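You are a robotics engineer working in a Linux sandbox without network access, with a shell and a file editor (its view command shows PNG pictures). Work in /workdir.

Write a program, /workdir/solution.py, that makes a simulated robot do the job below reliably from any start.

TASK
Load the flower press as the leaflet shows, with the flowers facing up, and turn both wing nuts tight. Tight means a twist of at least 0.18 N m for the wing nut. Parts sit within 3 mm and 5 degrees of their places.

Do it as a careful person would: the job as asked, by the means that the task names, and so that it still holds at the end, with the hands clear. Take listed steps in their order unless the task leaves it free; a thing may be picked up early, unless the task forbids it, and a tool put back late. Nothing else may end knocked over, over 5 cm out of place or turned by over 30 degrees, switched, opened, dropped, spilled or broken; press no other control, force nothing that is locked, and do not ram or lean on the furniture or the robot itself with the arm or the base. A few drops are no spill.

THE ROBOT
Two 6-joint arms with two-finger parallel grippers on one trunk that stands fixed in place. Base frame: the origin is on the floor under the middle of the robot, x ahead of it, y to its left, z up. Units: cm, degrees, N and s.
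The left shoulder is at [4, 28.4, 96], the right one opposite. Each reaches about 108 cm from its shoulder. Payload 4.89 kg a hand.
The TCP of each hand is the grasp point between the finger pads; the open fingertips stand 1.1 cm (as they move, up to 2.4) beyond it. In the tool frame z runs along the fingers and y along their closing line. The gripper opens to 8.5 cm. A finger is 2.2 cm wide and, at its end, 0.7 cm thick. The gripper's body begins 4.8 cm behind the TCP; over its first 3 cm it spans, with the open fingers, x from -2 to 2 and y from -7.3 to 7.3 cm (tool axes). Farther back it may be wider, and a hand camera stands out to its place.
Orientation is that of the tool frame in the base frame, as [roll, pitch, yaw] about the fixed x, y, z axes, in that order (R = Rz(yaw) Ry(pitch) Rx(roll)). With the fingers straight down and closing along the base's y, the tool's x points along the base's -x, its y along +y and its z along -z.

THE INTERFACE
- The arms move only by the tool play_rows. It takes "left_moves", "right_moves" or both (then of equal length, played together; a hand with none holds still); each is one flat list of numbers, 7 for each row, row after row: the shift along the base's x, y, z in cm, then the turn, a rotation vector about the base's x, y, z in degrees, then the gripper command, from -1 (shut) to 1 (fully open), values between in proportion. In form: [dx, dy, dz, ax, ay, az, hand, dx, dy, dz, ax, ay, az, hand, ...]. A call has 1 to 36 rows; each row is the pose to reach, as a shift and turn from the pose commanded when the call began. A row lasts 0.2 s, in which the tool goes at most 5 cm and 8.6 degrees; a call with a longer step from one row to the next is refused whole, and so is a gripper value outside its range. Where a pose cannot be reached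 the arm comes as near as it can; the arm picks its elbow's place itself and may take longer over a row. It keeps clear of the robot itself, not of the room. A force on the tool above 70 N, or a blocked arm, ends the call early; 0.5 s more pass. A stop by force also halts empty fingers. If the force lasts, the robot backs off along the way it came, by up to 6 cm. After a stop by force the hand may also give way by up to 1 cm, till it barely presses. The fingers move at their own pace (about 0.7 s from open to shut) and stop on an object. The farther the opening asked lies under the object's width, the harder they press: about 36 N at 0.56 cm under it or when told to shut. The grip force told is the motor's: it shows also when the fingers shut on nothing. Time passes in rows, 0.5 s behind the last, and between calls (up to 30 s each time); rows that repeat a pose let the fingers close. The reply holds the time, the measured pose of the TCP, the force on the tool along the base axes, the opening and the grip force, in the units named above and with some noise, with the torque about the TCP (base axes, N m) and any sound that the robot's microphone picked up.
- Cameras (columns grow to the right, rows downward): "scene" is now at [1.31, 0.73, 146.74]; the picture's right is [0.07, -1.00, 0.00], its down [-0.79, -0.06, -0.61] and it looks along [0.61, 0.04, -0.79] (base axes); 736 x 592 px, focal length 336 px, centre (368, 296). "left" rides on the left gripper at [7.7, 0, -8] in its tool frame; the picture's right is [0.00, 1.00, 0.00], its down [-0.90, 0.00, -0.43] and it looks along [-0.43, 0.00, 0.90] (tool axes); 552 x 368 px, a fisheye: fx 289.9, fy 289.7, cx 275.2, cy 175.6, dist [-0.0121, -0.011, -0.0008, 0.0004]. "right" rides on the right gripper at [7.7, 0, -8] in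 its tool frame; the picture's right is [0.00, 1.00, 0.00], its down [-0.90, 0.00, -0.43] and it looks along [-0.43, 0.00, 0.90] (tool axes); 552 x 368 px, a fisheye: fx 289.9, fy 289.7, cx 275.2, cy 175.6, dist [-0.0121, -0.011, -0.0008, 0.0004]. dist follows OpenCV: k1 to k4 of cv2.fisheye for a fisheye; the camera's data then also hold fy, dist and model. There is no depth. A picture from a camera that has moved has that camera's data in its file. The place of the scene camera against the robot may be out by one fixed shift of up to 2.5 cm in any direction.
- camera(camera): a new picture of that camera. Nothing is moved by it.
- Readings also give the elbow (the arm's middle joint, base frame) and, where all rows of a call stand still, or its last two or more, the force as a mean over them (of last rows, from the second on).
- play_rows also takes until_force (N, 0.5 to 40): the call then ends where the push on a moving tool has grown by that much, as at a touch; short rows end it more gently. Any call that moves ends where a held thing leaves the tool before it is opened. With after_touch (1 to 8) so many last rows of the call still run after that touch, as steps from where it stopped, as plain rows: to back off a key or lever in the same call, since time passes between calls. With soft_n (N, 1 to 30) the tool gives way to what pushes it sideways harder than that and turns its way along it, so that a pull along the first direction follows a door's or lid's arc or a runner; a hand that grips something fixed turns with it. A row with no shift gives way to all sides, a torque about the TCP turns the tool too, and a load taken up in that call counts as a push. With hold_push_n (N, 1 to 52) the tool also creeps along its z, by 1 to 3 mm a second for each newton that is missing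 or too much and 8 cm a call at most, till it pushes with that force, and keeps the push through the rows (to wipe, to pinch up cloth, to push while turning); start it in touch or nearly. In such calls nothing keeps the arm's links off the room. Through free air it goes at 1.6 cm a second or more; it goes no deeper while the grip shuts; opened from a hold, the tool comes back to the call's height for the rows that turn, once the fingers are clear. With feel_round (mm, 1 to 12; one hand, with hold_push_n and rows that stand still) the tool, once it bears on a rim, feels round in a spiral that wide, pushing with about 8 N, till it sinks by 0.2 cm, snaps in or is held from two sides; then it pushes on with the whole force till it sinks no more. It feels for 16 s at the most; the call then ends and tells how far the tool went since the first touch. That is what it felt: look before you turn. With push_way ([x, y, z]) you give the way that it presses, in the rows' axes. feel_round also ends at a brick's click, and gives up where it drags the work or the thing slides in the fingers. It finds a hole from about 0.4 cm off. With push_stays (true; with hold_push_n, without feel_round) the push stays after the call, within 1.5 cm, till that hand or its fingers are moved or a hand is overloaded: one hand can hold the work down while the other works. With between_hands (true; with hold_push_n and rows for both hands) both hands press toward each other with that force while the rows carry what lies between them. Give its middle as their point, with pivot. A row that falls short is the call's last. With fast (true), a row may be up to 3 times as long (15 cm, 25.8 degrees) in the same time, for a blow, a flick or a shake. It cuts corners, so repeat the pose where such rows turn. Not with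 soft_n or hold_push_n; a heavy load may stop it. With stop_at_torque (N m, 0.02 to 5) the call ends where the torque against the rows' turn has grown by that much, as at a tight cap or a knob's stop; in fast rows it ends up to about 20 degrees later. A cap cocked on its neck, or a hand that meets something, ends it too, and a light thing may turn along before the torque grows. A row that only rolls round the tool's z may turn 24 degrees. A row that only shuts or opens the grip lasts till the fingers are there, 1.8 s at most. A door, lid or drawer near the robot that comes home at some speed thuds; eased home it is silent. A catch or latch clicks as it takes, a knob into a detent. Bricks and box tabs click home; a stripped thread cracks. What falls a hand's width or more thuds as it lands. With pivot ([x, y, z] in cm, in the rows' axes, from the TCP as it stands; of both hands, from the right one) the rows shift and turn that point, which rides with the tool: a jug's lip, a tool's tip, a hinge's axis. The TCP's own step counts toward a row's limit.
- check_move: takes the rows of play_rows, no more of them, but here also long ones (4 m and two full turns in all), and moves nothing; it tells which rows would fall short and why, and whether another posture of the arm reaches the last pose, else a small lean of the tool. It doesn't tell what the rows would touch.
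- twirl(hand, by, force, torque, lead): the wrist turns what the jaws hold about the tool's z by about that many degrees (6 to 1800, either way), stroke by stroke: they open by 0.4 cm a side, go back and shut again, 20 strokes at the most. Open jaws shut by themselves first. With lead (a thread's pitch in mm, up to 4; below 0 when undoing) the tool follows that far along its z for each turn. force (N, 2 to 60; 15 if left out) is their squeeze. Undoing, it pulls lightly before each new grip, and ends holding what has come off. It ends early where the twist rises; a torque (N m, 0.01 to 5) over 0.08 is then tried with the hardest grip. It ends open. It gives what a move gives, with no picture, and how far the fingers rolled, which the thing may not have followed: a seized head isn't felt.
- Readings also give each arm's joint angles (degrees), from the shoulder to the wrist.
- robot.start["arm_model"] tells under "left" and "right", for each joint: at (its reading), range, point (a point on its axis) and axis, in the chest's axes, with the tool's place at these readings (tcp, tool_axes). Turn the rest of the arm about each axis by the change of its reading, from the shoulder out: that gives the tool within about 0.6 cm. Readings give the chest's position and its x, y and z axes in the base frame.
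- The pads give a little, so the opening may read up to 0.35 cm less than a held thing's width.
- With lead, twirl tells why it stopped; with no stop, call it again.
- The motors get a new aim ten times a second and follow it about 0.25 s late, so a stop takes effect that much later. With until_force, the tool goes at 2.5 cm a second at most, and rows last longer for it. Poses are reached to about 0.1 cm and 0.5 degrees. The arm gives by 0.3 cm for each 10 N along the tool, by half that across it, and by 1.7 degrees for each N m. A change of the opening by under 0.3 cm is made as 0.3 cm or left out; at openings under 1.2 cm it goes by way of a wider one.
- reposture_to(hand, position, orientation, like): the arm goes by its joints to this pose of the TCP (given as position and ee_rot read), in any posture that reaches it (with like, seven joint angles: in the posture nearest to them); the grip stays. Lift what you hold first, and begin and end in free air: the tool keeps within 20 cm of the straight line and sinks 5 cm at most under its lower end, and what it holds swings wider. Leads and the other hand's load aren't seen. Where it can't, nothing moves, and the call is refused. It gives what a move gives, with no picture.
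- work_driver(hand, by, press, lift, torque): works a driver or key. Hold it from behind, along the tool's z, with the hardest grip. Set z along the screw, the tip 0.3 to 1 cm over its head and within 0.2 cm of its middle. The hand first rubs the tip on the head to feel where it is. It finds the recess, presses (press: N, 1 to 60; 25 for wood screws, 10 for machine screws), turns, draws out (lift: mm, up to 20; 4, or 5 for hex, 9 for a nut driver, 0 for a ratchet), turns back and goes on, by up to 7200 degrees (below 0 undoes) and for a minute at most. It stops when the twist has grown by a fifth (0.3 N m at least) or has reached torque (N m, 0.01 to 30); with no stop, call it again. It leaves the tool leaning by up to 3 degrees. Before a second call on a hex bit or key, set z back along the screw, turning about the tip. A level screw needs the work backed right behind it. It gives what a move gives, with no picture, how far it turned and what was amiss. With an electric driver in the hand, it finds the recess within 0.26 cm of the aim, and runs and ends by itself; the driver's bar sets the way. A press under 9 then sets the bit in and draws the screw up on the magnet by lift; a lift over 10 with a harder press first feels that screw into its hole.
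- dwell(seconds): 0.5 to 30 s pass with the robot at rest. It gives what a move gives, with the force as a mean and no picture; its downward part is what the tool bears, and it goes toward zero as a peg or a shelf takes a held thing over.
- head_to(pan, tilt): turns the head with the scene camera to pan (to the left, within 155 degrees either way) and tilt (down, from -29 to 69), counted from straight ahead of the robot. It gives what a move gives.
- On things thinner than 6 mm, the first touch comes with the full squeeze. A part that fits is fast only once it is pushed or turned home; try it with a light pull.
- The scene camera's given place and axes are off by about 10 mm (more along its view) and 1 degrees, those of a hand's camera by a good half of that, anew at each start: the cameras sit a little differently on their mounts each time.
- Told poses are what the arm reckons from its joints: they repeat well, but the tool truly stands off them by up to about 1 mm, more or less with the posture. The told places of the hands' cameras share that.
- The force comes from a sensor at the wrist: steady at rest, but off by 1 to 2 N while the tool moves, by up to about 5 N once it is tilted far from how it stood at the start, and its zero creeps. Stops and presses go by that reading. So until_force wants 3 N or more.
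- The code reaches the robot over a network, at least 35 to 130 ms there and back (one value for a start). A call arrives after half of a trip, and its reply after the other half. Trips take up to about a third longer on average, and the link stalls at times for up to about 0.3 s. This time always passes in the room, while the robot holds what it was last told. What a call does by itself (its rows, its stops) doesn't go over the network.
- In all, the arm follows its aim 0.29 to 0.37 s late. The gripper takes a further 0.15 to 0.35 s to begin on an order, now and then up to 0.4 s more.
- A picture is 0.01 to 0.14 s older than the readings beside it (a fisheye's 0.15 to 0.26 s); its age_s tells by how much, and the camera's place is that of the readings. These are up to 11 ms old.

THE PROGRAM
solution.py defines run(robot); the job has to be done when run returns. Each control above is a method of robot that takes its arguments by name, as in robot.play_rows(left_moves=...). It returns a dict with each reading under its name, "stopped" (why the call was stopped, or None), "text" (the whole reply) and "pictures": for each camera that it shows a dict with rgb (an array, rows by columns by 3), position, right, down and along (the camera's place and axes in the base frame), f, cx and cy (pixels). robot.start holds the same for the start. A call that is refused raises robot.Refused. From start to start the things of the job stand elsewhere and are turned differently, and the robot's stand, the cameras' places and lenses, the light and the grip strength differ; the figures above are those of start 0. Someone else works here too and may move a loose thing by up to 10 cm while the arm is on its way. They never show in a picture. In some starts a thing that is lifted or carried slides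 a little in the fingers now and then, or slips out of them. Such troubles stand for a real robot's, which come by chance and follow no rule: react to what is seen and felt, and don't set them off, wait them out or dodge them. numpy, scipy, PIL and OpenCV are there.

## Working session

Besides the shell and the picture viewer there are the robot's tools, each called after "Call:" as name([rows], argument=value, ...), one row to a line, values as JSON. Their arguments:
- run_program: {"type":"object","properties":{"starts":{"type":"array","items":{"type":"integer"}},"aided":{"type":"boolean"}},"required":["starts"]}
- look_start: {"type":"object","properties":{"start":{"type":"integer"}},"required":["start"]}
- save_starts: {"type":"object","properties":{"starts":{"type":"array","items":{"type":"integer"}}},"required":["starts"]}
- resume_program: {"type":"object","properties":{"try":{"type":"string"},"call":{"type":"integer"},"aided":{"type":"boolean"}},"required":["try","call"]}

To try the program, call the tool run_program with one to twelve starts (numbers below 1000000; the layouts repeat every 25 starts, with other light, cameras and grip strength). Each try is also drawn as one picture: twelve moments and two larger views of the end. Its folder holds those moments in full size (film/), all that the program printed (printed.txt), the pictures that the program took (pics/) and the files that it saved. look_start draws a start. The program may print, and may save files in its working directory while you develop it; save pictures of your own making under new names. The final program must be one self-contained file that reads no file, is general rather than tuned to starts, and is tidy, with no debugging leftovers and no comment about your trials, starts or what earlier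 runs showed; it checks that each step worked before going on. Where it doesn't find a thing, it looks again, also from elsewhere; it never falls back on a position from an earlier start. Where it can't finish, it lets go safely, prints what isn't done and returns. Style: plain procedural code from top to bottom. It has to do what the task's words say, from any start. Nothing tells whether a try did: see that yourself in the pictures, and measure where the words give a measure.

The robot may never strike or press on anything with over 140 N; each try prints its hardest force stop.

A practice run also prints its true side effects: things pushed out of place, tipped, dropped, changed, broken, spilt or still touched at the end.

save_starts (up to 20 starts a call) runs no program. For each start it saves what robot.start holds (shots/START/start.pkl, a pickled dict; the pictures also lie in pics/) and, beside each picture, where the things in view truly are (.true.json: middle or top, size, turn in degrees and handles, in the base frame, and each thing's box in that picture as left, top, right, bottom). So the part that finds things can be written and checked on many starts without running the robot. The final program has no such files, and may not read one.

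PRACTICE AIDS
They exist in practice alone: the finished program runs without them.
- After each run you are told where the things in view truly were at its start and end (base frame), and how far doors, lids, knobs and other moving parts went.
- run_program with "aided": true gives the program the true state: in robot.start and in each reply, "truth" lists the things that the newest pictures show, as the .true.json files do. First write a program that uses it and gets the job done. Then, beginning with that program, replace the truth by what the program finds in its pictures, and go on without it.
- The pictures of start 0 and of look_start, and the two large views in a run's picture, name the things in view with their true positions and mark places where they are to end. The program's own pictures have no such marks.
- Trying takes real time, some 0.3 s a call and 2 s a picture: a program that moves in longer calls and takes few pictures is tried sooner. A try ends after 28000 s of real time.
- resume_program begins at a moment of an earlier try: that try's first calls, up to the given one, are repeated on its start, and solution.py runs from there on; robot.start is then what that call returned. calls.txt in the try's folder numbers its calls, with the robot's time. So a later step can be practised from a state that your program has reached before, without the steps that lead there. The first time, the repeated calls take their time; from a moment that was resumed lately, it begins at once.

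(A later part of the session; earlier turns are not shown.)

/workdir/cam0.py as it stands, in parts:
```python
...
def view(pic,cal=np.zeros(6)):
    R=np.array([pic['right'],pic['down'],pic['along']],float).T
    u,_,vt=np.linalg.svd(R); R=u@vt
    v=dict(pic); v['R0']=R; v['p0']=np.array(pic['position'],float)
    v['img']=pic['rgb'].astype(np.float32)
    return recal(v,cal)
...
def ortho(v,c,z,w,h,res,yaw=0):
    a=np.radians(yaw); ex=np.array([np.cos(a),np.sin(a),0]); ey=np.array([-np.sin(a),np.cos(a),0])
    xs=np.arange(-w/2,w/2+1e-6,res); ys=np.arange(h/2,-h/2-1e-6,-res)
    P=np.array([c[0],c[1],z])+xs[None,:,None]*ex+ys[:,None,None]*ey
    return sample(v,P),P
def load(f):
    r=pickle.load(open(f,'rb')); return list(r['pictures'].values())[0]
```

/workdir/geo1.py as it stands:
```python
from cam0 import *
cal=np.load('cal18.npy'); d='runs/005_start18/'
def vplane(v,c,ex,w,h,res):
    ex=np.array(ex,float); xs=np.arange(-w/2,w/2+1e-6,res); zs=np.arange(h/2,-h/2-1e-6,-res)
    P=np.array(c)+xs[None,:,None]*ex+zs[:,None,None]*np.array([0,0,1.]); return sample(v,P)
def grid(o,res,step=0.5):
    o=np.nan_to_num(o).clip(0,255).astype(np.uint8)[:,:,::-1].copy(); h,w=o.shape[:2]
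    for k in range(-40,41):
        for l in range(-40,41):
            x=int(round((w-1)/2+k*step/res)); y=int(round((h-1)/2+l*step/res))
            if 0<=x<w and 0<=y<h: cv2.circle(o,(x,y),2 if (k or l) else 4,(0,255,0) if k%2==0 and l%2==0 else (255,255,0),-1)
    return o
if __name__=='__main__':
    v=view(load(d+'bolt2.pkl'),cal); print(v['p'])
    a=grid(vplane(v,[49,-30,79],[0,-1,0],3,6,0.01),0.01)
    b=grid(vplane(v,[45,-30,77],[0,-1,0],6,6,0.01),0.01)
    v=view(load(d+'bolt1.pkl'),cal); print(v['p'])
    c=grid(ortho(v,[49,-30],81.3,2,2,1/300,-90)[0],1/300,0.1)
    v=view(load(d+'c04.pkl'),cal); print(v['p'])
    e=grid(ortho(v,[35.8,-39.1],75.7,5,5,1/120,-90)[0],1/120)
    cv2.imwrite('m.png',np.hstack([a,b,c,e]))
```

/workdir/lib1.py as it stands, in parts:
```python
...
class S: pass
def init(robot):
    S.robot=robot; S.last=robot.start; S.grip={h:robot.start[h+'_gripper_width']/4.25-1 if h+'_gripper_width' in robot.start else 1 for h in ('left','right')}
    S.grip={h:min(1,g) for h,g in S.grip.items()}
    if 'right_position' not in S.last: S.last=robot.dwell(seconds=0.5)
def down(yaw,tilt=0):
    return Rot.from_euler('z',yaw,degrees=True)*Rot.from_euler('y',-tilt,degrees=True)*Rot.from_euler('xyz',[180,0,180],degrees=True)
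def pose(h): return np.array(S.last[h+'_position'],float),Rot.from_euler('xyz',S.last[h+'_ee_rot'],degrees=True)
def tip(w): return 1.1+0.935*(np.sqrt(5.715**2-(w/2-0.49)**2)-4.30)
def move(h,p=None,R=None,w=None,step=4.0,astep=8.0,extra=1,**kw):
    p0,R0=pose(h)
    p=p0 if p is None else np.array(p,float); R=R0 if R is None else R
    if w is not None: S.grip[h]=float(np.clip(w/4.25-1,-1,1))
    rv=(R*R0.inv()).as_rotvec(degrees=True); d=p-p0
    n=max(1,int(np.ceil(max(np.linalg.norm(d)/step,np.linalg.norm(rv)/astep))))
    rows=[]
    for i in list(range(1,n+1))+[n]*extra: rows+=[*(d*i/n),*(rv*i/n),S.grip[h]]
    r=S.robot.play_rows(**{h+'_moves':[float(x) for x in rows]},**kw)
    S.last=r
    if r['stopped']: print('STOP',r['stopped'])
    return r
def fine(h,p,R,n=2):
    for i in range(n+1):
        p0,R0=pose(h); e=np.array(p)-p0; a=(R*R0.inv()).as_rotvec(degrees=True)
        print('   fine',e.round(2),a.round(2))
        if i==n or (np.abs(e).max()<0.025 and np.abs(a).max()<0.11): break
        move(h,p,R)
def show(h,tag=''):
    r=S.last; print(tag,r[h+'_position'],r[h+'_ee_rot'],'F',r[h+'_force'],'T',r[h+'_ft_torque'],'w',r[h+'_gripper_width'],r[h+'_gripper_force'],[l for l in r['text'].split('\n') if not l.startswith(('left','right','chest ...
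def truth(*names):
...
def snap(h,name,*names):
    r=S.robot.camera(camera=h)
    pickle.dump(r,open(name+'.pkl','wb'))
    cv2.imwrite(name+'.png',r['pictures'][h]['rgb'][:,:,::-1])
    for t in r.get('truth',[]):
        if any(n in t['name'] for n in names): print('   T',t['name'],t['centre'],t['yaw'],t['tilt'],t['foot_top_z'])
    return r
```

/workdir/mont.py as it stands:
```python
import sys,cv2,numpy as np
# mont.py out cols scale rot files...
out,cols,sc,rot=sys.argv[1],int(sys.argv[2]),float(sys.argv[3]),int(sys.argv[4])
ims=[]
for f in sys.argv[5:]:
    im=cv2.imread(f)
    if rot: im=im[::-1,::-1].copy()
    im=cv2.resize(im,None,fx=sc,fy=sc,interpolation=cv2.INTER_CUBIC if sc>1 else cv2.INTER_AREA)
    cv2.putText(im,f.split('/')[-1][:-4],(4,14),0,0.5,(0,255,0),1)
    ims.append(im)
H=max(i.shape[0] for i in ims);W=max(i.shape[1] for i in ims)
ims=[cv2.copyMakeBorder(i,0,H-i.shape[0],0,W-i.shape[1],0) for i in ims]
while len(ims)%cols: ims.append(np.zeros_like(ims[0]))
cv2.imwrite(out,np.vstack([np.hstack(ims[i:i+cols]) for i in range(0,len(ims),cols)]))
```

Call:
run_program(starts=[18])

```text
start 18: the program ran to its end; ended at 94 s after 64 calls; force stops 0; side effects: none; picture: runs/007_start18/film.png
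truly, at the start (base frame, cm): press base middle [49.0, -38.0, 78.2], turned -90.0 degrees; pink flower blotter middle [39.9, -11.5, 76.2], turned -90.0 degrees; plain blotter middle [48.3, -11.5, 76.2], turned -90.0 degrees; blue flower blotter middle [48.3, -64.5, 76.2], turned -90.0 degrees; plain blotter middle [31.5, -11.5, 76.2], turned -90.0 degrees; yellow flower blotter middle [56.7, -11.5, 76.3], turned -90.0 degrees; plain blotter middle [56.7, -64.5, 76.3], turned -90.0 degrees; press plate middle [39.9, -64.5, 76.6], turned -90.0 degrees; washer middle [32.0, -60.5, 75.9], turned -90.0 degrees; washer middle [32.0, -68.5, 75.9], turned -90.0 degrees; wing nut middle [35.8, -39.1, 75.7], turned -2.0 degrees; wing nut middle [40.5, -33.6, 75.8], turned 28.0 degrees; flower press leaflet middle [73.5, -46.0, 87.4], turned -90.0 degrees; cling film box middle [85.4, -0.5, 93.2], turned -180.0 degrees; stencil wallet middle [85.0, -14.5, 90.7], turned -180.0 degrees; baking paper roll middle [86.5, -5.5, 88.8], turned -180.0 degrees
truly, at the end (base frame, cm): press base middle [49.0, -38.0, 78.2], turned -90.0 degrees; pink flower blotter middle [39.9, -11.5, 76.2], turned -90.0 degrees; plain blotter middle [48.3, -11.5, 76.2], turned -90.0 degrees; blue flower blotter middle [48.3, -64.5, 76.2], turned -90.0 degrees; plain blotter middle [31.5, -11.5, 76.2], turned -90.0 degrees; yellow flower blotter middle [56.7, -11.5, 76.3], turned -90.0 degrees; plain blotter middle [56.7, -64.5, 76.3], turned -90.0 degrees; press plate middle [39.9, -64.5, 76.6], turned -90.0 degrees; washer middle [32.0, -60.5, 75.9], turned -90.0 degrees; washer middle [32.0, -68.5, 75.9], turned -90.0 degrees; wing nut middle [35.8, -39.1, 75.7], turned -2.0 degrees; wing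 nut middle [40.5, -33.6, 75.8], turned 28.0 degrees; flower pressing board middle [44.0, -38.0, 75.1], turned -90.0 degrees; grey silicone mat middle [52.8, -40.2, 74.1], turned 180.0 degrees; flower press leaflet middle [73.5, -46.0, 87.4], turned -90.0 degrees; cling film box middle [85.4, -0.5, 93.2], turned -180.0 degrees
a [0.   0.04 0.  ] [ 0.1 -0.  -0.1]
dwell [-0.02  0.03  0.02] [ 0.1 -0.  -0.1]
dwell [-0.02  0.03  0.02] [ 0.1 -0.  -0.1]
dwell [-0.02  0.03  0.02] [ 0.1 -0.  -0.1]
zero [-0.02  0.03  0.02] [ 0.1 -0.  -0.1]
zero [-0.02  0.03  0.02] [ 0.1 -0.  -0.1]
zero [-0.02  0.03  0.02] [ 0.1 -0.  -0.1]
x+ [-0.02  0.03  0.02] [ 0.1 -0.  -0.1]
x+ [ 0.06 -0.01  0.02] [ 0.1 -0.  -0.1]
x+ [ 0.06 -0.01  0.02] [ 0.1 -0.  -0.1]
x+ [ 0.06 -0.01  0.02] [ 0.1 -0.  -0.1]
x+ [ 0.21  0.01 -0.01] [ 0.1 -0.  -0.1]
x+ [0.21 0.   0.  ] [ 0.1 -0.  -0.1]
x+ [0.21 0.   0.  ] [ 0.1 -0.  -0.1]
x+ [0.21 0.   0.  ] [ 0.1 -0.  -0.1]
x- [0.21 0.   0.  ] [ 0.1 -0.  -0.1]
x- [0.21 0.   0.  ] [ 0.1 -0.  -0.1]
x- [0.21 0.   0.  ] [ 0.1 -0.  -0.1]
x- [ 0.06 -0.03  0.02] [ 0.1 -0.  -0.1]
x- [ 0.06 -0.03  0.02] [ 0.1 -0.  -0.1]
x- [ 0.06 -0.03  0.02] [ 0.1 -0.  -0.1]
x- [ 0.06 -0.03  0.02] [ 0.1 -0.  -0.1]
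x- [-0.02  0.01  0.  ] [ 0.1 -0.  -0.1]
y+ [-0.02  0.01  0.  ] [ 0.1 -0.  -0.1]
y+ [-0.02  0.01  0.  ] [ 0.1 -0.  -0.1]
y+ [-0.02  0.01  0.  ] [ 0.1 -0.  -0.1]
y+ [ 0.03  0.11 -0.02] [ 0.1 -0.  -0.1]
y+ [ 0.03  0.11 -0.01] [ 0.1 -0.  -0.1]
y+ [ 0.03  0.11 -0.01] [ 0.1 -0.  -0.1]
y- [ 0.03  0.11 -0.01] [ 0.1 -0.  -0.1]
y- [ 0.03  0.11 -0.01] [ 0.1 -0.  -0.1]
y- [ 0.03  0.11 -0.01] [ 0.1 -0.  -0.1]
y- [-0.02  0.01  0.  ] [ 0.1 -0.  -0.1]
y- [-0.02  0.01  0.  ] [ 0.1 -0.  -0.1]
y- [-0.02  0.02  0.  ] [ 0.1 -0.  -0.1]
z- [-0.03  0.03 -0.12] [ 0.1 -0.  -0.1]
z- [-0.03  0.03 -0.32] [ 0.1 -0.  -0.1]
z- [ 0.    0.02 -0.42] [ 0.1 -0.  -0.1]
z- [-0.03  0.04 -0.61] [ 0.1 -0.  -0.1]
z- [-0.03  0.02 -0.72] [ 0.1 -0.  -0.1]
z- [-0.01  0.02 -0.92] [ 0.1 -0.  -0.1]
z- [-0.03  0.01 -1.02] [ 0.1 -0.  -0.1]
z- [-0.03  0.05 -1.23] [ 0.1 -0.  -0.1]
z+ [-0.02  0.02  0.  ] [ 0.1 -0.  -0.1]
updown [0.   0.02 0.  ] [ 0.1 -0.  -0.1]
updown [0.   0.03 0.02] [ 0.1 -0.  -0.1]
updown [0.01 0.05 0.02] [ 0.1 -0.  -0.1]
updown [0.   0.02 0.03] [ 0.1 -0.  -0.1]
updown slow [ 0.02  0.02 -0.02] [ 0.1 -0.  -0.1]
updown slow [-0.01 -0.04  0.06] [ 0.1 -0.  -0.1]
updown slow [ 0.01 -0.04 -0.05] [ 0.1 -0.  -0.1]
side [-0.03  0.03  0.01] [ 0.1 -0.  -0.1]
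side [-0.03  0.03  0.04] [ 0.1 -0.  -0.1]
side [ 0.01 -0.01  0.04] [ 0.1 -0.  -0.1]
```

```bash
cd /workdir; head -20 runs/007_start18/printed.txt
```

```text
a [0.   0.04 0.  ] [ 0.1 -0.  -0.1]
dwell [-0.02  0.03  0.02] [ 0.1 -0.  -0.1]
dwell [-0.02  0.03  0.02] [ 0.1 -0.  -0.1]
dwell [-0.02  0.03  0.02] [ 0.1 -0.  -0.1]
zero [-0.02  0.03  0.02] [ 0.1 -0.  -0.1]
zero [-0.02  0.03  0.02] [ 0.1 -0.  -0.1]
zero [-0.02  0.03  0.02] [ 0.1 -0.  -0.1]
x+ [-0.02  0.03  0.02] [ 0.1 -0.  -0.1]
x+ [ 0.06 -0.01  0.02] [ 0.1 -0.  -0.1]
x+ [ 0.06 -0.01  0.02] [ 0.1 -0.  -0.1]
x+ [ 0.06 -0.01  0.02] [ 0.1 -0.  -0.1]
x+ [ 0.21  0.01 -0.01] [ 0.1 -0.  -0.1]
x+ [0.21 0.   0.  ] [ 0.1 -0.  -0.1]
x+ [0.21 0.   0.  ] [ 0.1 -0.  -0.1]
x+ [0.21 0.   0.  ] [ 0.1 -0.  -0.1]
x- [0.21 0.   0.  ] [ 0.1 -0.  -0.1]
x- [0.21 0.   0.  ] [ 0.1 -0.  -0.1]
x- [0.21 0.   0.  ] [ 0.1 -0.  -0.1]
x- [ 0.06 -0.03  0.02] [ 0.1 -0.  -0.1]
x- [ 0.06 -0.03  0.02] [ 0.1 -0.  -0.1]
```

```bash
cd /workdir; python3 - <<'E'
s=open('lib1.py').read()
s=s.replace("    if 'right_position' not in S.last: S.last=robot.dwell(seconds=0.5)\n","    if 'right_position' not in S.last: S.last=robot.dwell(seconds=0.5)\n    S.cmd={h:pose(h) for h in ('left','right')}\n")
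s=s.replace("    p0,R0=pose(h)\n    p=p0 if","    p0,R0=S.cmd[h]\n    p=p0 if")
s=s.replace("    if r['stopped']: print('STOP',r['stopped'])\n","""    S.cmd[h]=(p,R)
    pm,Rm=pose(h)
    if r['stopped']:
        print('STOP',r['stopped'][:70])
        f=np.dot(pm-p0,d)/np.dot(d,d) if np.dot(d,d)>0.01 else np.dot((Rm*R0.inv()).as_rotvec(degrees=True),rv)/max(np.dot(rv,rv),1e-6)
        S.cmd[h]=(p0+f*d,Rot.from_rotvec(rv*f,degrees=True)*R0)
    if 'hold_push_n' in kw: S.cmd[h]=(pm,Rm)
""")
s=s.replace("        move(h,p,R)\n","        S.cmd[h]=(S.cmd[h][0]-0.6*e,Rot.from_rotvec(-0.6*a,degrees=True)*S.cmd[h][1]); move(h,p,R)\n").replace("0.025 and np.abs(a).max()<0.11","0.07 and np.abs(a).max()<0.31")
s=s.replace("[l for l in r['text']","[l[:150] for l in r['text']").replace("'clock'))","'clock','stopped in'))")
open('lib1.py','w').write(s)
E
cat lib1.py > solution.py; cat >> solution.py <<'E'
def run(robot):
    init(robot); h='right'
    move('left',[40,35,105])
    R=down(-90)
    move(h,[40,-28,90],R)
    z=76.85
    parts=[(39.88,-11.47,76.0,0.4),(48.29,-11.45,76.0,0.4),(48.3,-64.52,76.05,0.4),(31.49,-11.46,76.0,0.4),(56.67,-11.46,76.1,0.4),(56.71,-64.52,76.1,0.4),(39.9,-64.5,76.0,1.2)]
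    for k,(x,y,zb,t) in enumerate(parts):
        move(h,[x,y,86],R,w=7)
        g=tip(5.4)-0.1
        move(h,[x,y,zb+g],R)
        move(h,w=5.1,extra=2); show(h,'grip')
        move(h,[x,y,86],R)
        move(h,[49,-38,86],R); move(h,[49,-38,81.6+g],R); fine(h,[49,-38,81.6+g],R)
        move(h,[49,-38,80.6+g],R,step=0.1,until_force=12); show(h,'in')
        if S.last['stopped']: snap(h,f'stuck{k}'); return
        move(h,[49,-38,z+g-0.4],R,step=0.3,until_force=8); show(h,f'down {z+g:.2f}')
        move(h,w=6.6,extra=1); 
        move(h,[49,-38,86],R)
        z+=t
    snap(h,'stack','blotter','plate','base')
    for k,(x,y) in enumerate([(32,-60.5),(32,-68.5)]):
        R=down(0)
        move(h,[x,y,86],R,w=4)
        g=tip(2.2)-0.1
        move(h,[x,y,75.8+g],R); fine(h,[x,y,75.8+g],R)
        move(h,w=1.9,extra=2); show(h,'grip')
        move(h,[x,y,86],R); show(h,'lift')
        y=(-30,-46)[k]
        move(h,[49,y,86],R); move(h,[49,y,81.6+g],R); fine(h,[49,y,81.6+g],R)
        snap(h,f'wover{k}')
        move(h,[49,y,z+g-0.4],R,step=0.1,until_force=5); show(h,f'down {z+g:.2f}')
        move(h,w=3.2,extra=1); show(h,'open')
        move(h,[49,y,86],R)
        snap(h,f'wput{k}',)
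    move(h,[44,-38,86],R,w=8.5); snap(h,'end','blotter','plate','washer','base','nut')
    move(h,[44,-38,86],R)
E
```

```text
(no output)
```

Call:
run_program(starts=[18], aided=true)

```text
start 18: the program ran to its end; ended at 192 s after 104 calls; force stops 1, the hardest at 70 N; side effects: none; picture: runs/008_start18/film.png
truly, at the start (base frame, cm): press base middle [49.0, -38.0, 78.2], turned -90.0 degrees; pink flower blotter middle [39.9, -11.5, 76.2], turned -90.0 degrees; plain blotter middle [48.3, -11.5, 76.2], turned -90.0 degrees; blue flower blotter middle [48.3, -64.5, 76.2], turned -90.0 degrees; plain blotter middle [31.5, -11.5, 76.2], turned -90.0 degrees; yellow flower blotter middle [56.7, -11.5, 76.3], turned -90.0 degrees; plain blotter middle [56.7, -64.5, 76.3], turned -90.0 degrees; press plate middle [39.9, -64.5, 76.6], turned -90.0 degrees; washer middle [32.0, -60.5, 75.9], turned -90.0 degrees; washer middle [32.0, -68.5, 75.9], turned -90.0 degrees; wing nut middle [35.8, -39.1, 75.7], turned -2.0 degrees; wing nut middle [40.5, -33.6, 75.8], turned 28.0 degrees; flower press leaflet middle [73.5, -46.0, 87.4], turned -90.0 degrees; cling film box middle [85.4, -0.5, 93.2], turned -180.0 degrees; stencil wallet middle [85.0, -14.5, 90.7], turned -180.0 degrees; baking paper roll middle [86.5, -5.5, 88.8], turned -180.0 degrees
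truly, at the end (base frame, cm): press base middle [49.0, -38.0, 78.2], turned -90.0 degrees; pink flower blotter middle [48.9, -38.0, 77.0], turned -90.0 degrees; plain blotter middle [49.0, -38.0, 77.4], turned -90.0 degrees; blue flower blotter middle [48.9, -38.0, 77.8], turned -90.0 degrees; plain blotter middle [49.0, -37.9, 78.2], turned -90.0 degrees; yellow flower blotter middle [48.9, -38.0, 78.6], turned -90.0 degrees; plain blotter middle [48.9, -38.0, 79.0], turned -90.0 degrees; press plate middle [49.0, -38.1, 79.8], turned -90.0 degrees; washer middle [48.9, -30.0, 80.5], turned -92.0 degrees; wing nut middle [35.6, -39.1, 75.7], turned -2.0 degrees; wing nut middle [40.3, -33.7, 75.7], turned 28.0 degrees; flower pressing board middle [44.0, -38.0, 75.1], turned -90.0 degrees; grey silicone mat middle [52.8, -40.2, 74.1], turned 180.0 degrees; flower press leaflet middle [73.5, -46.0, 87.4], turned -90.0 degrees; olive craft mat middle [80.5, -30.7, 74.0], turned -180.0 degrees
 [1.5, 0.2, 1.7] T [0.0, 0.19, 0.0] w 5.41 20.1 []
   T press base [49.0, -38.0, 78.2] -90.0 0 [75.0, 81.3]
   T pink flower blotter [48.9, -38.0, 77.0] -90.0 0 [76.8, 77.2]
   T plain blotter [49.0, -38.0, 77.4] -90.0 0 [77.2, 77.6]
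   T blue flower blotter [48.9, -38.0, 77.8] -90.0 0 [77.6, 78.0]
   T plain blotter [49.0, -37.9, 78.2] -90.0 0 [78.0, 78.4]
   T yellow flower blotter [48.9, -38.0, 78.6] -90.0 0 [78.4, 78.8]
   T plain blotter [48.9, -38.0, 79.0] -90.0 0 [78.8, 79.2]
   T press plate [49.0, -38.1, 79.8] -90.0 0 [79.2, 80.4]
   fine [-0.05  0.06 -0.03] [ 0.3  0.  -0.1]
grip [32.05, -60.56, 78.12] [-179.7, 0.0, -179.9] F [1.0, 0.6, 0.8] T [-0.07, 0.12, -0.01] w 2.19 19.0 []
lift [32.02, -60.48, 86.02] [-179.7, 0.0, -179.9] F [1.1, -0.1, 0.2] T [0.03, 0.15, -0.02] w 2.19 18.9 []
   fine [-0.06  0.05 -0.01] [ 0.2  0.1 -0.1]
STOP stopped in row 7 (right hand): the force on the tool changed by as muc
down 82.74 [49.06, -30.04, 83.53] [-179.8, 0.0, -179.9] F [1.0, 1.5, 0.6] T [-0.15, 0.14, -0.02] w 2.19 18.5 []
open [49.05, -30.04, 83.55] [-179.8, 0.0, -179.9] F [1.0, 1.6, 0.0] T [-0.22, 0.14, -0.01] w 3.2 0.0 []
   fine [-0.03  0.04 -0.04] [ 0.3  0.  -0.1]
grip [32.03, -68.55, 78.14] [-179.7, 0.0, -179.9] F [0.8, 0.2, 1.2] T [-0.03, 0.12, 0.0] w 2.19 19.2 []
lift [32.05, -68.54, 86.05] [-179.7, 0.0, -179.9] F [0.8, 0.0, -0.6] T [0.02, 0.1, -0.01] w 2.19 18.5 []
   fine [-0.03  0.06 -0.03] [ 0.2  0.1 -0.1]
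STOP stopped in row 13 (right hand): the force on the tool changed by as mu
down 82.74 [49.03, -46.03, 82.86] [-179.8, 0.0, -179.9] F [1.3, 0.1, 0.9] T [0.01, 0.21, 0.01] w 2.19 18.2 []
STOP stopped in row 1 (right hand): the force on the tool passed its limit 
open [49.0, -46.0, 82.87] [-179.8, 0.1, -179.8] F [0.7, -0.4, 1.3] T [0.07, 0.09, -0.02] w 2.36 0.7 ['stops so far: 1, the hardest at 70 N']
   T press base [49.0, -38.0, 78.2] -90.0 0 [75.0, 81.3]
   T pink flower blotter [48.9, -38.0, 77.0] -90.0 0 [76.8, 77.2]
   T plain blotter [49.0, -38.0, 77.4] -90.0 0 [77.2, 77.6]
   T blue flower blotter [48.9, -38.0, 77.8] -90.0 0 [77.6, 78.0]
   T plain blotter [49.0, -37.9, 78.2] -90.0 0 [78.0, 78.4]
   T yellow flower blotter [48.9, -38.0, 78.6] -90.0 0 [78.4, 78.8]
   T plain blotter [48.9, -38.0, 79.0] -90.0 0 [78.8, 79.2]
   T press plate [49.0, -38.1, 79.8] -90.0 0 [79.2, 80.4]
   T washer [48.9, -30.0, 80.5] -92.0 0 [80.4, 80.6]
   T wing nut [35.6, -39.1, 75.7] -2.0 90 [74.4, 77.0]
   T wing nut [40.3, -33.7, 75.7] 28.0 90 [74.4, 77.0]
```

```bash
cd /workdir; d=runs/008_start18; grep -v '   T' $d/printed.txt | grep -v grip | cut -c1-130 | head -36; tail -3 $d/calls.txt; python3 mont.py m.png 3 1.15 1 $d/stack.png $d/wover0.png $d/wput0.png $d/wover1.png $d/wput1.png $d/end.png
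```

```text
   fine [ 0.07 -0.01 -0.03] [0.  0.  0.1]
   fine [-0.02  0.06 -0.01] [0.  0.  0.1]
in [49.03, -38.05, 82.51] [180.0, 0.0, 89.9] F [1.0, 0.2, 0.1] T [-0.02, 0.14, 0.0] w 5.41 19.2 []
STOP stopped in row 14 (right hand): the force on the tool changed by as mu
down 78.76 [48.98, -38.04, 78.93] [180.0, 0.0, 89.9] F [0.3, -0.2, 0.6] T [0.02, -0.05, 0.01] w 5.41 18.9 []
   fine [-0.01  0.01  0.02] [0.  0.  0.1]
in [49.05, -38.03, 82.5] [180.0, 0.0, 89.9] F [0.8, 0.1, 0.5] T [0.0, 0.12, 0.01] w 5.41 19.1 []
STOP stopped in row 14 (right hand): the force on the tool changed by as mu
down 79.16 [49.08, -38.03, 79.26] [180.0, 0.0, 89.9] F [0.9, -0.3, 1.8] T [0.06, 0.15, -0.01] w 5.41 19.5 []
   fine [-0.11  0.01  0.09] [0.  0.  0.1]
   fine [ 0.04  0.04 -0.  ] [-0.  -0.1  0.1]
in [48.98, -38.04, 82.49] [180.0, 0.0, 89.9] F [1.0, 0.8, 0.9] T [-0.11, 0.15, 0.01] w 5.41 18.5 []
STOP stopped in row 13 (right hand): the force on the tool changed by as mu
down 79.56 [49.01, -38.04, 79.63] [179.7, 0.1, 89.9] F [1.4, -0.5, 2.0] T [0.05, 0.18, 0.01] w 5.41 18.5 []
   fine [-0.04  0.03 -0.01] [0.1 0.4 0.1]
   fine [-0.05  0.03 -0.01] [-0.2 -0.1  0.1]
in [49.07, -38.02, 82.49] [-179.9, -0.2, 89.9] F [1.2, 0.1, 1.3] T [0.0, 0.19, 0.0] w 5.41 20.0 []
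STOP stopped in row 11 (right hand): the force on the tool changed by as mu
down 79.96 [49.03, -38.03, 80.02] [179.9, -0.1, 89.9] F [0.0, 0.0, 1.9] T [0.01, -0.02, 0.0] w 5.41 19.0 []
   fine [-0.07 -0.02  0.02] [-0.1  0.1  0.1]
   fine [-0.07 -0.02  0.01] [-0.1  0.1  0.1]
   fine [-0.01  0.09  0.02] [-0.1  0.1  0.1]
in [49.03, -38.08, 82.48] [179.9, -0.1, 89.9] F [1.2, -0.1, 0.5] T [0.03, 0.17, 0.0] w 5.41 18.9 []
STOP stopped in row 10 (right hand): the force on the tool changed by as mu
down 80.36 [48.98, -38.07, 80.43] [179.5, -0.1, 89.9] F [2.2, -0.2, 2.9] T [0.01, 0.19, -0.01] w 5.41 18.7 []
   fine [-0.01  0.06  0.09] [-0.1  0.6  0.1]
   fine [-0.02  0.06 -0.02] [ 0.1 -0.2  0.1]
in [49.03, -38.06, 82.5] [-179.9, 0.1, 89.9] F [0.4, -0.4, 1.1] T [0.07, 0.05, -0.01] w 5.41 18.7 []
STOP stopped in row 9 (right hand): the force on the tool changed by as muc
down 80.76 [49.02, -38.03, 80.8] [-179.9, 0.0, 89.9] F [1.5, 0.4, 2.0] T [-0.03, 0.17, 0.0] w 5.41 18.6 []
   fine [0.03 0.05 0.03] [-0.  -0.1  0.1]
in [48.97, -38.05, 82.48] [-179.9, 0.0, 89.9] F [1.1, -0.1, 0.4] T [0.02, 0.16, 0.0] w 5.41 19.6 []
STOP stopped in row 7 (right hand): the force on the tool changed by as muc
down 81.16 [49.04, -38.05, 81.16] [-179.9, 0.0, 89.9] F [1.5, 0.2, 1.7] T [0.0, 0.19, 0.0] w 5.41 20.1 []
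   fine [-0.05  0.06 -0.03] [ 0.3  0.  -0.1]
lift [32.02, -60.48, 86.02] [-179.7, 0.0, -179.9] F [1.1, -0.1, 0.2] T [0.03, 0.15, -0.02] w 2.19 18.9 []
102 190.1 s play_rows
103 190.3 s camera
104 191.4 s play_rows
```

View /workdir/m.png

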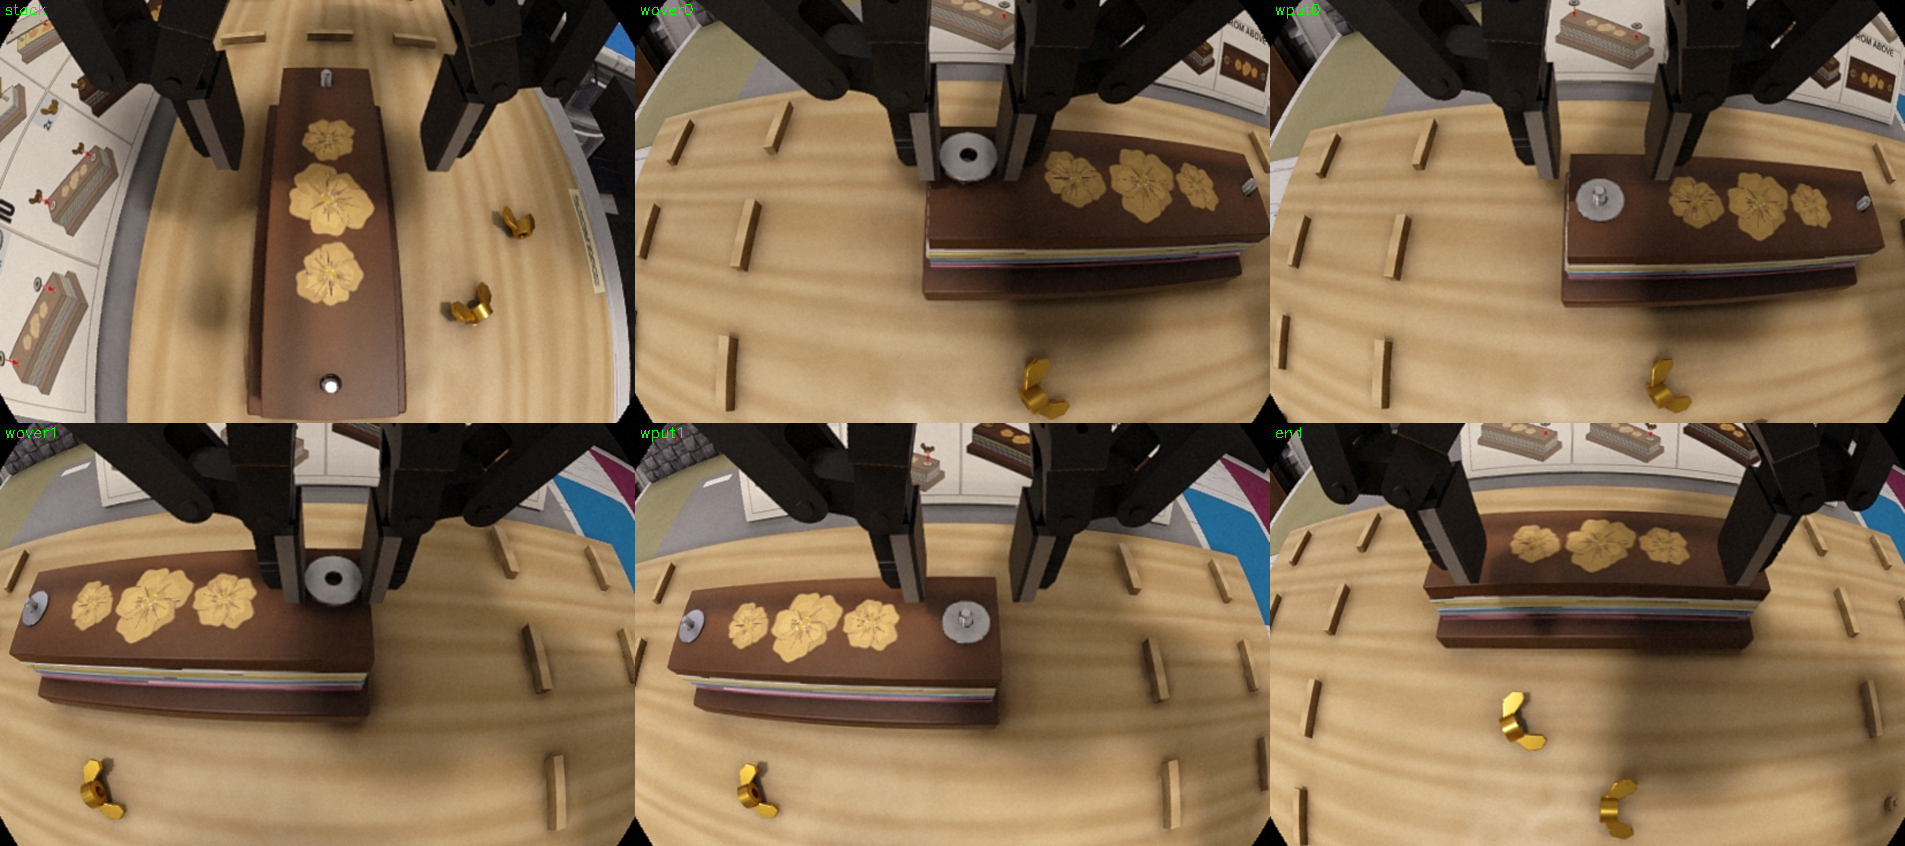

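```bash
cd /workdir; cat lib1.py > solution.py; cat >> solution.py <<'E'
def at(h,pt,R,local,**kw):
    return move(h,np.array(pt)-R.apply(local),R,**kw)
def run(robot):
    init(robot); h='right'
    nut=np.array([35.6,-39.1,75.7])
    R=down(88,-25); at(h,nut+[0,0,12],R,[7.7,0,-8],w=5.5); snap(h,'n0','nut')
    R=down(88); t=tip(3.4)
    move(h,[35.6,-39.1,81],R); snap(h,'n1')
    c=np.array([35.6,-39.1-0.35,75.05+0.06])
    at(h,c,R,[-0.3,0,t],step=1); show(h,'low'); snap(h,'n2')
    move(h,w=3.1,extra=3); show(h,'grip'); snap(h,'n3','nut')
    move(h,S.cmd[h][0]+[0,0,8],R); show(h,'lift'); snap(h,'n4','nut')
    move(h,[35,-44,86],down(0))
    move(h,[35,-44,86],down(-100))
    R=down(-100,-65)
    rim=[-0.3-1.3,0,t+0.05]
    at(h,[35,-44,80],R,rim); print(S.last['right_joint angles']); snap(h,'n5','nut')
    at(h,[35,-44,76],R,rim)
    at(h,[35,-44,75.15],R,rim,step=0.15,until_force=3); show(h,'set'); snap(h,'n6','nut'); snap('scene','s6')
    move(h,w=5.5,extra=3); snap(h,'n7','nut')
    at(h,[35,-44,82],R,rim)
    move(h,[35,-44,82],down(-90)); snap(h,'n8','nut')
    move(h,[35,-44,82],down(0,25)); snap(h,'n9','nut')
    move(h,[35,-44,82],down(0))
E
```

```text
(no output)
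```

Call:
resume_program(try="008_start18", call=104, aided=true)

```text
start 18: the program ran to its end; ended at 227 s after 26 calls; force stops 1, the hardest at 70 N; side effects: none; picture: runs/009_start18/film.png
truly, at the start (base frame, cm): press base middle [49.0, -38.0, 78.2], turned -90.0 degrees; pink flower blotter middle [39.9, -11.5, 76.2], turned -90.0 degrees; plain blotter middle [48.3, -11.5, 76.2], turned -90.0 degrees; blue flower blotter middle [48.3, -64.5, 76.2], turned -90.0 degrees; plain blotter middle [31.5, -11.5, 76.2], turned -90.0 degrees; yellow flower blotter middle [56.7, -11.5, 76.3], turned -90.0 degrees; plain blotter middle [56.7, -64.5, 76.3], turned -90.0 degrees; press plate middle [39.9, -64.5, 76.6], turned -90.0 degrees; washer middle [32.0, -60.5, 75.9], turned -90.0 degrees; washer middle [32.0, -68.5, 75.9], turned -90.0 degrees; wing nut middle [35.8, -39.1, 75.7], turned -2.0 degrees; wing nut middle [40.5, -33.6, 75.8], turned 28.0 degrees; flower press leaflet middle [73.5, -46.0, 87.4], turned -90.0 degrees; cling film box middle [85.4, -0.5, 93.2], turned -180.0 degrees; stencil wallet middle [85.0, -14.5, 90.7], turned -180.0 degrees; baking paper roll middle [86.5, -5.5, 88.8], turned -180.0 degrees
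truly, at the end (base frame, cm): press base middle [49.0, -38.0, 78.2], turned -90.0 degrees; pink flower blotter middle [48.9, -38.0, 77.0], turned -90.0 degrees; plain blotter middle [49.0, -38.0, 77.4], turned -90.0 degrees; blue flower blotter middle [48.9, -38.0, 77.8], turned -90.0 degrees; plain blotter middle [49.0, -37.9, 78.2], turned -90.0 degrees; yellow flower blotter middle [48.9, -38.0, 78.6], turned -90.0 degrees; plain blotter middle [48.9, -38.0, 79.0], turned -90.0 degrees; press plate middle [49.0, -38.1, 79.8], turned -90.0 degrees; washer middle [48.9, -30.0, 80.5], turned -92.0 degrees; wing nut middle [35.4, -39.6, 75.7], turned -26.0 degrees; wing nut middle [40.3, -33.7, 75.7], turned 28.0 degrees; flower pressing board middle [44.0, -38.0, 75.1], turned -90.0 degrees; grey silicone mat middle [52.8, -40.2, 74.1], turned 180.0 degrees; flower press leaflet middle [73.5, -46.0, 87.4], turned -90.0 degrees
   T wing nut [35.6, -39.1, 75.7] -2.0 90 [74.4, 77.0]
   T wing nut [40.3, -33.7, 75.7] 28.0 90 [74.4, 77.0]
low [35.51, -39.74, 77.45] [-180.0, 0.0, -92.1] F [0.8, -0.4, 0.4] T [0.08, 0.11, -0.01] w 5.53 0.1 ['stops so far: 1, the hardest at 70 N']
STOP stopped in row 4 (right hand): the held thing left the tool; the comma
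grip [35.52, -39.81, 77.5] [179.8, -0.3, -92.1] F [1.1, -0.3, 0.9] T [0.04, 0.15, -0.01] w 2.81 0.0 ['stops so far: 1, the hardest at 70 N']
   T wing nut [35.8, -39.5, 75.7] -17.0 89 [74.4, 77.0]
   T wing nut [40.3, -33.7, 75.7] 28.0 90 [74.4, 77.0]
lift [35.52, -39.8, 85.46] [179.8, -0.3, -92.1] F [1.5, 0.2, 0.5] T [-0.01, 0.21, 0.0] w 3.13 0.0 ['stops so far: 1, the hardest at 70 N']
   T wing nut [35.4, -39.6, 75.7] -26.0 90 [74.4, 77.0]
   T wing nut [40.3, -33.7, 75.7] 28.0 90 [74.4, 77.0]
[-67.9, 15.3, 0.0, 139.8, 94.0, 60.7, 15.1]
   T wing nut [35.4, -39.6, 75.7] -26.0 90 [74.4, 77.0]
   T wing nut [40.3, -33.7, 75.7] 28.0 90 [74.4, 77.0]
set [34.64, -45.46, 77.65] [179.9, -65.0, 79.6] F [0.1, 2.5, 1.2] T [-0.29, 0.03, 0.0] w 3.13 0.0 ['stops so far: 1, the hardest at 70 N']
   T wing nut [35.4, -39.6, 75.7] -26.0 90 [74.4, 77.0]
   T wing nut [40.3, -33.7, 75.7] 28.0 90 [74.4, 77.0]
   T wing nut [35.4, -39.6, 75.7] -26.0 90 [74.4, 77.0]
   T wing nut [40.3, -33.7, 75.7] 28.0 90 [74.4, 77.0]
   T wing nut [35.4, -39.6, 75.7] -26.0 90 [74.4, 77.0]
   T wing nut [40.3, -33.7, 75.7] 28.0 90 [74.4, 77.0]
   T wing nut [35.4, -39.6, 75.7] -26.0 90 [74.4, 77.0]
   T wing nut [40.3, -33.7, 75.7] 28.0 90 [74.4, 77.0]
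```

```bash
cd /workdir; d=runs/009_start18; python3 mont.py m.png 3 1.15 1 $d/n[0-5].png; cat > geo2.py <<'E'
from geo1 import *
v=view(load('runs/009_start18/n0.pkl'),cal); print(v['p'])
a=grid(ortho(v,[35.6,-39.1],75.7,5,5,1/120,-90)[0],1/120)
v=view(load('runs/004_start18/nuts1.pkl'),cal); print(v['p'])
b=grid(ortho(v,[35.8,-39.1],75.85,5,5,1/120,-90)[0],1/120)
v=view(load('runs/009_start18/n2.pkl'),cal); print(v['p'])
c=grid(ortho(v,[35.6,-39.1],75.7,5,5,1/120,-90)[0],1/120)
cv2.imwrite('m2.png',np.hstack([a,b,c]))
E
python3 geo2.py
```

```text
[ 35.02863048 -38.83037844  87.40881493]
[ 29.61331679 -38.42104804  86.75948821]
[ 34.66554381 -46.98601717  85.2014496 ]
```

View /workdir/m.png

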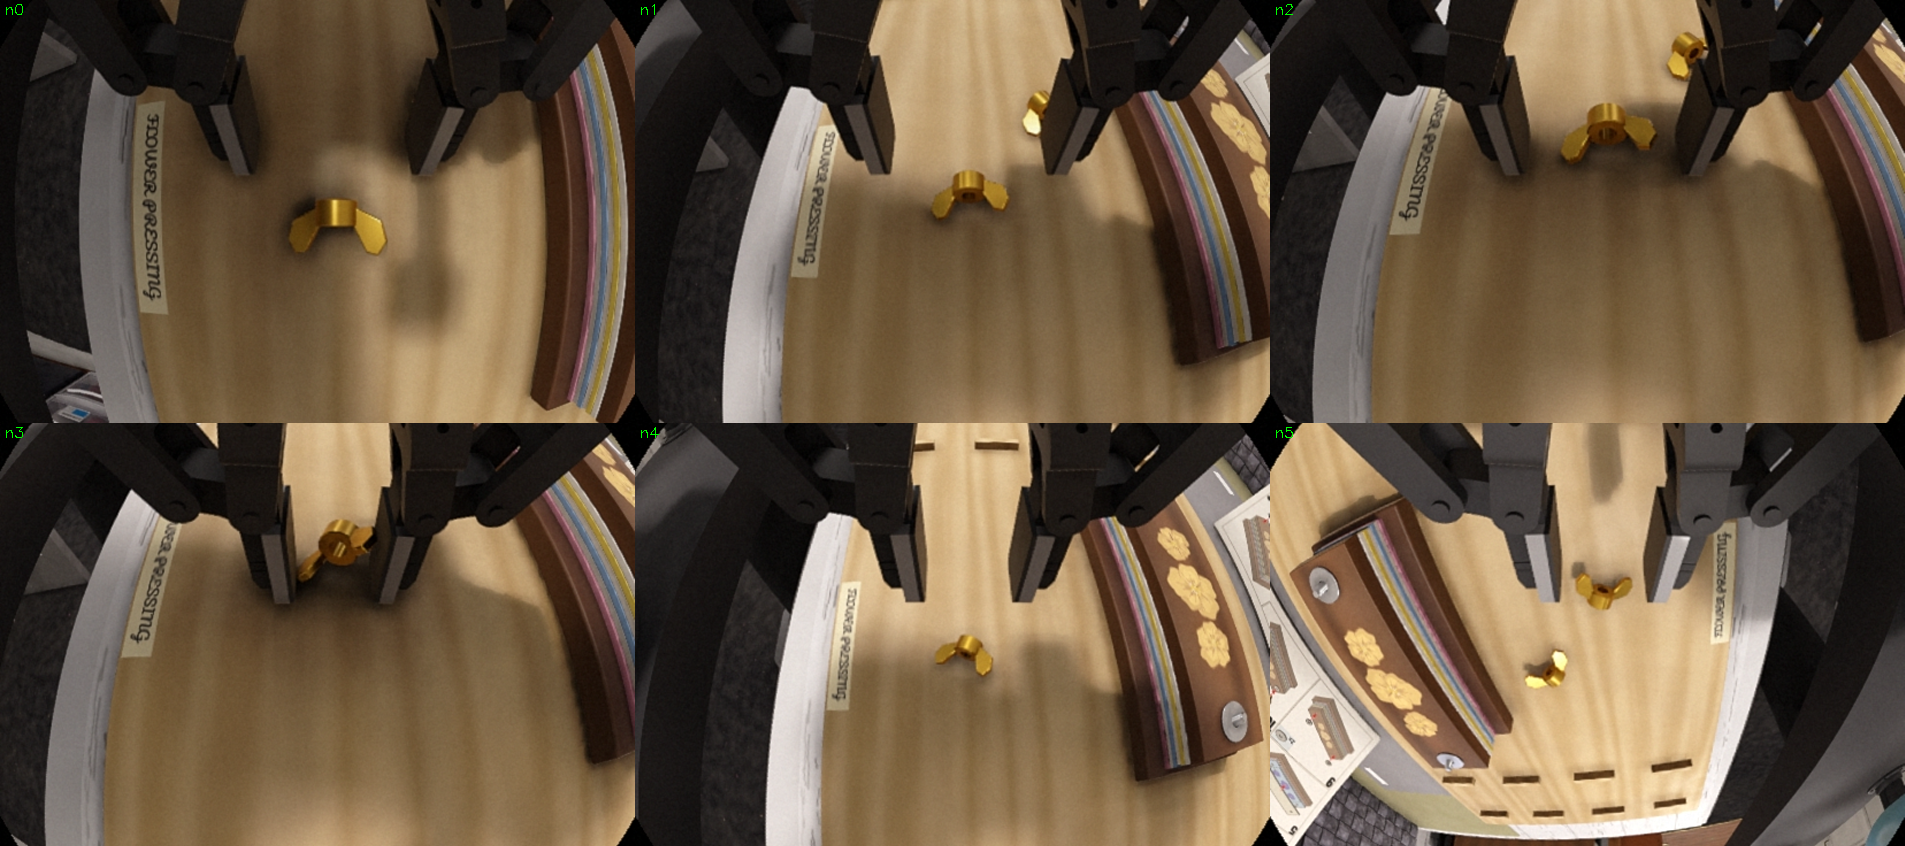

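View /workdir/m2.png

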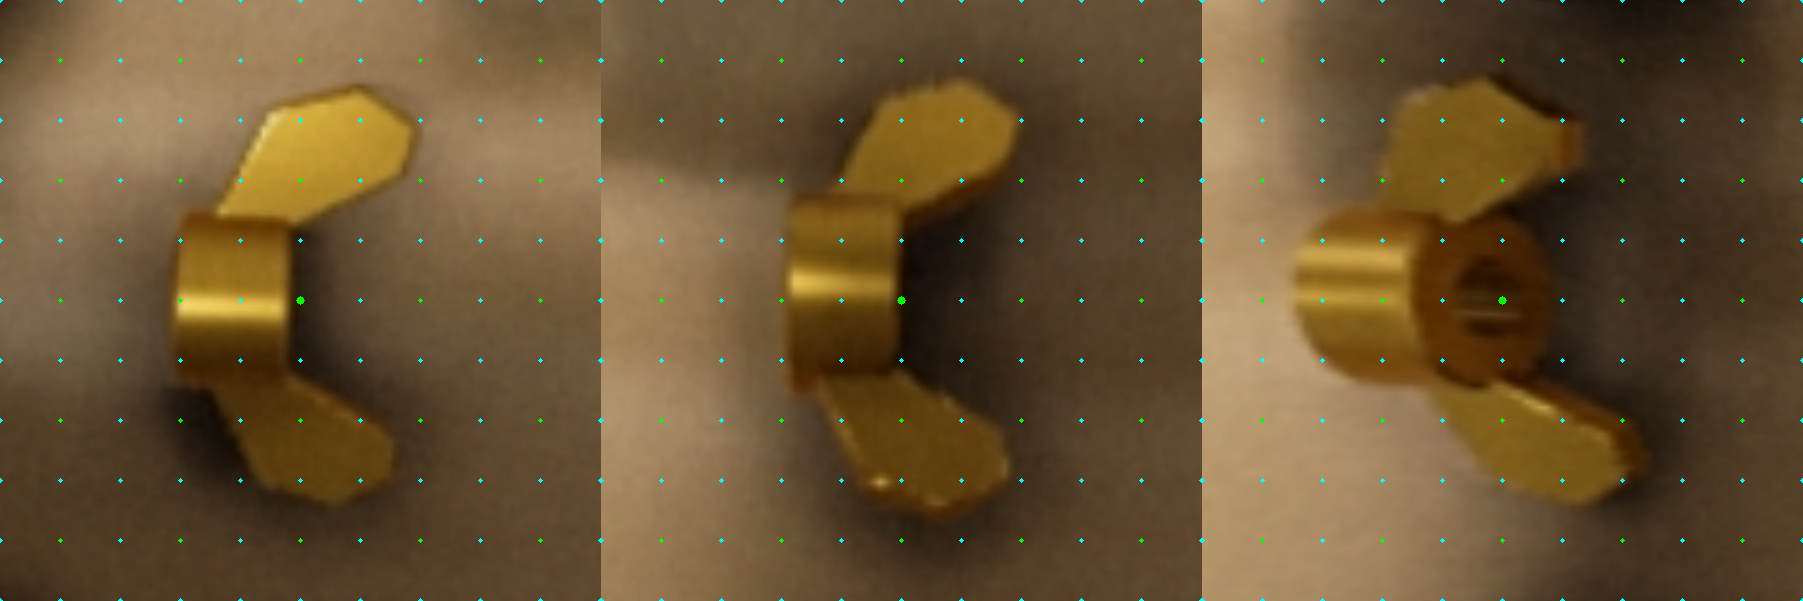

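```bash
cd /workdir; cat lib1.py > solution.py; cat >> solution.py <<'E'
def at(h,pt,R,local,**kw):
    return move(h,np.array(pt)-R.apply(local),R,**kw)
def run(robot):
    init(robot); h='right'
    t=tip(3.4)
    for k,(n,yaw) in enumerate([([35.6,-39.1],88),([40.3,-33.7],118)]):
        R=down(yaw); a=np.radians(yaw)
        c=np.array([n[0]-0.45*np.cos(a),n[1]-0.45*np.sin(a),75.05])
        at(h,c+[0,0,9],R,[0,0,t],w=4.4)
        at(h,c+[0,0,1],R,[0,0,t])
        at(h,c+[0,0,-0.5],R,[0,0,t],step=0.1,until_force=3); show(h,'touch')
        move(h,S.cmd[h][0]+[0,0,0.1],R); show(h,'up')
        for j,w in enumerate((4.0,3.65,3.3,2.95)):
            move(h,w=w,extra=2); show(h,f'grip {w}'); snap(h,f'n{k}{j}')
            if S.last['right_gripper_force']>10 or S.last['stopped']: break
        move(h,S.cmd[h][0]+[0,0,8],R); show(h,'lift'); snap(h,f'n{k}9','nut')
        move(h,S.cmd[h][0]+[0,0,-7.8],R); move(h,w=4.6,extra=2)
        move(h,S.cmd[h][0]+[0,0,8],R)
E
```

```text
(no output)
```

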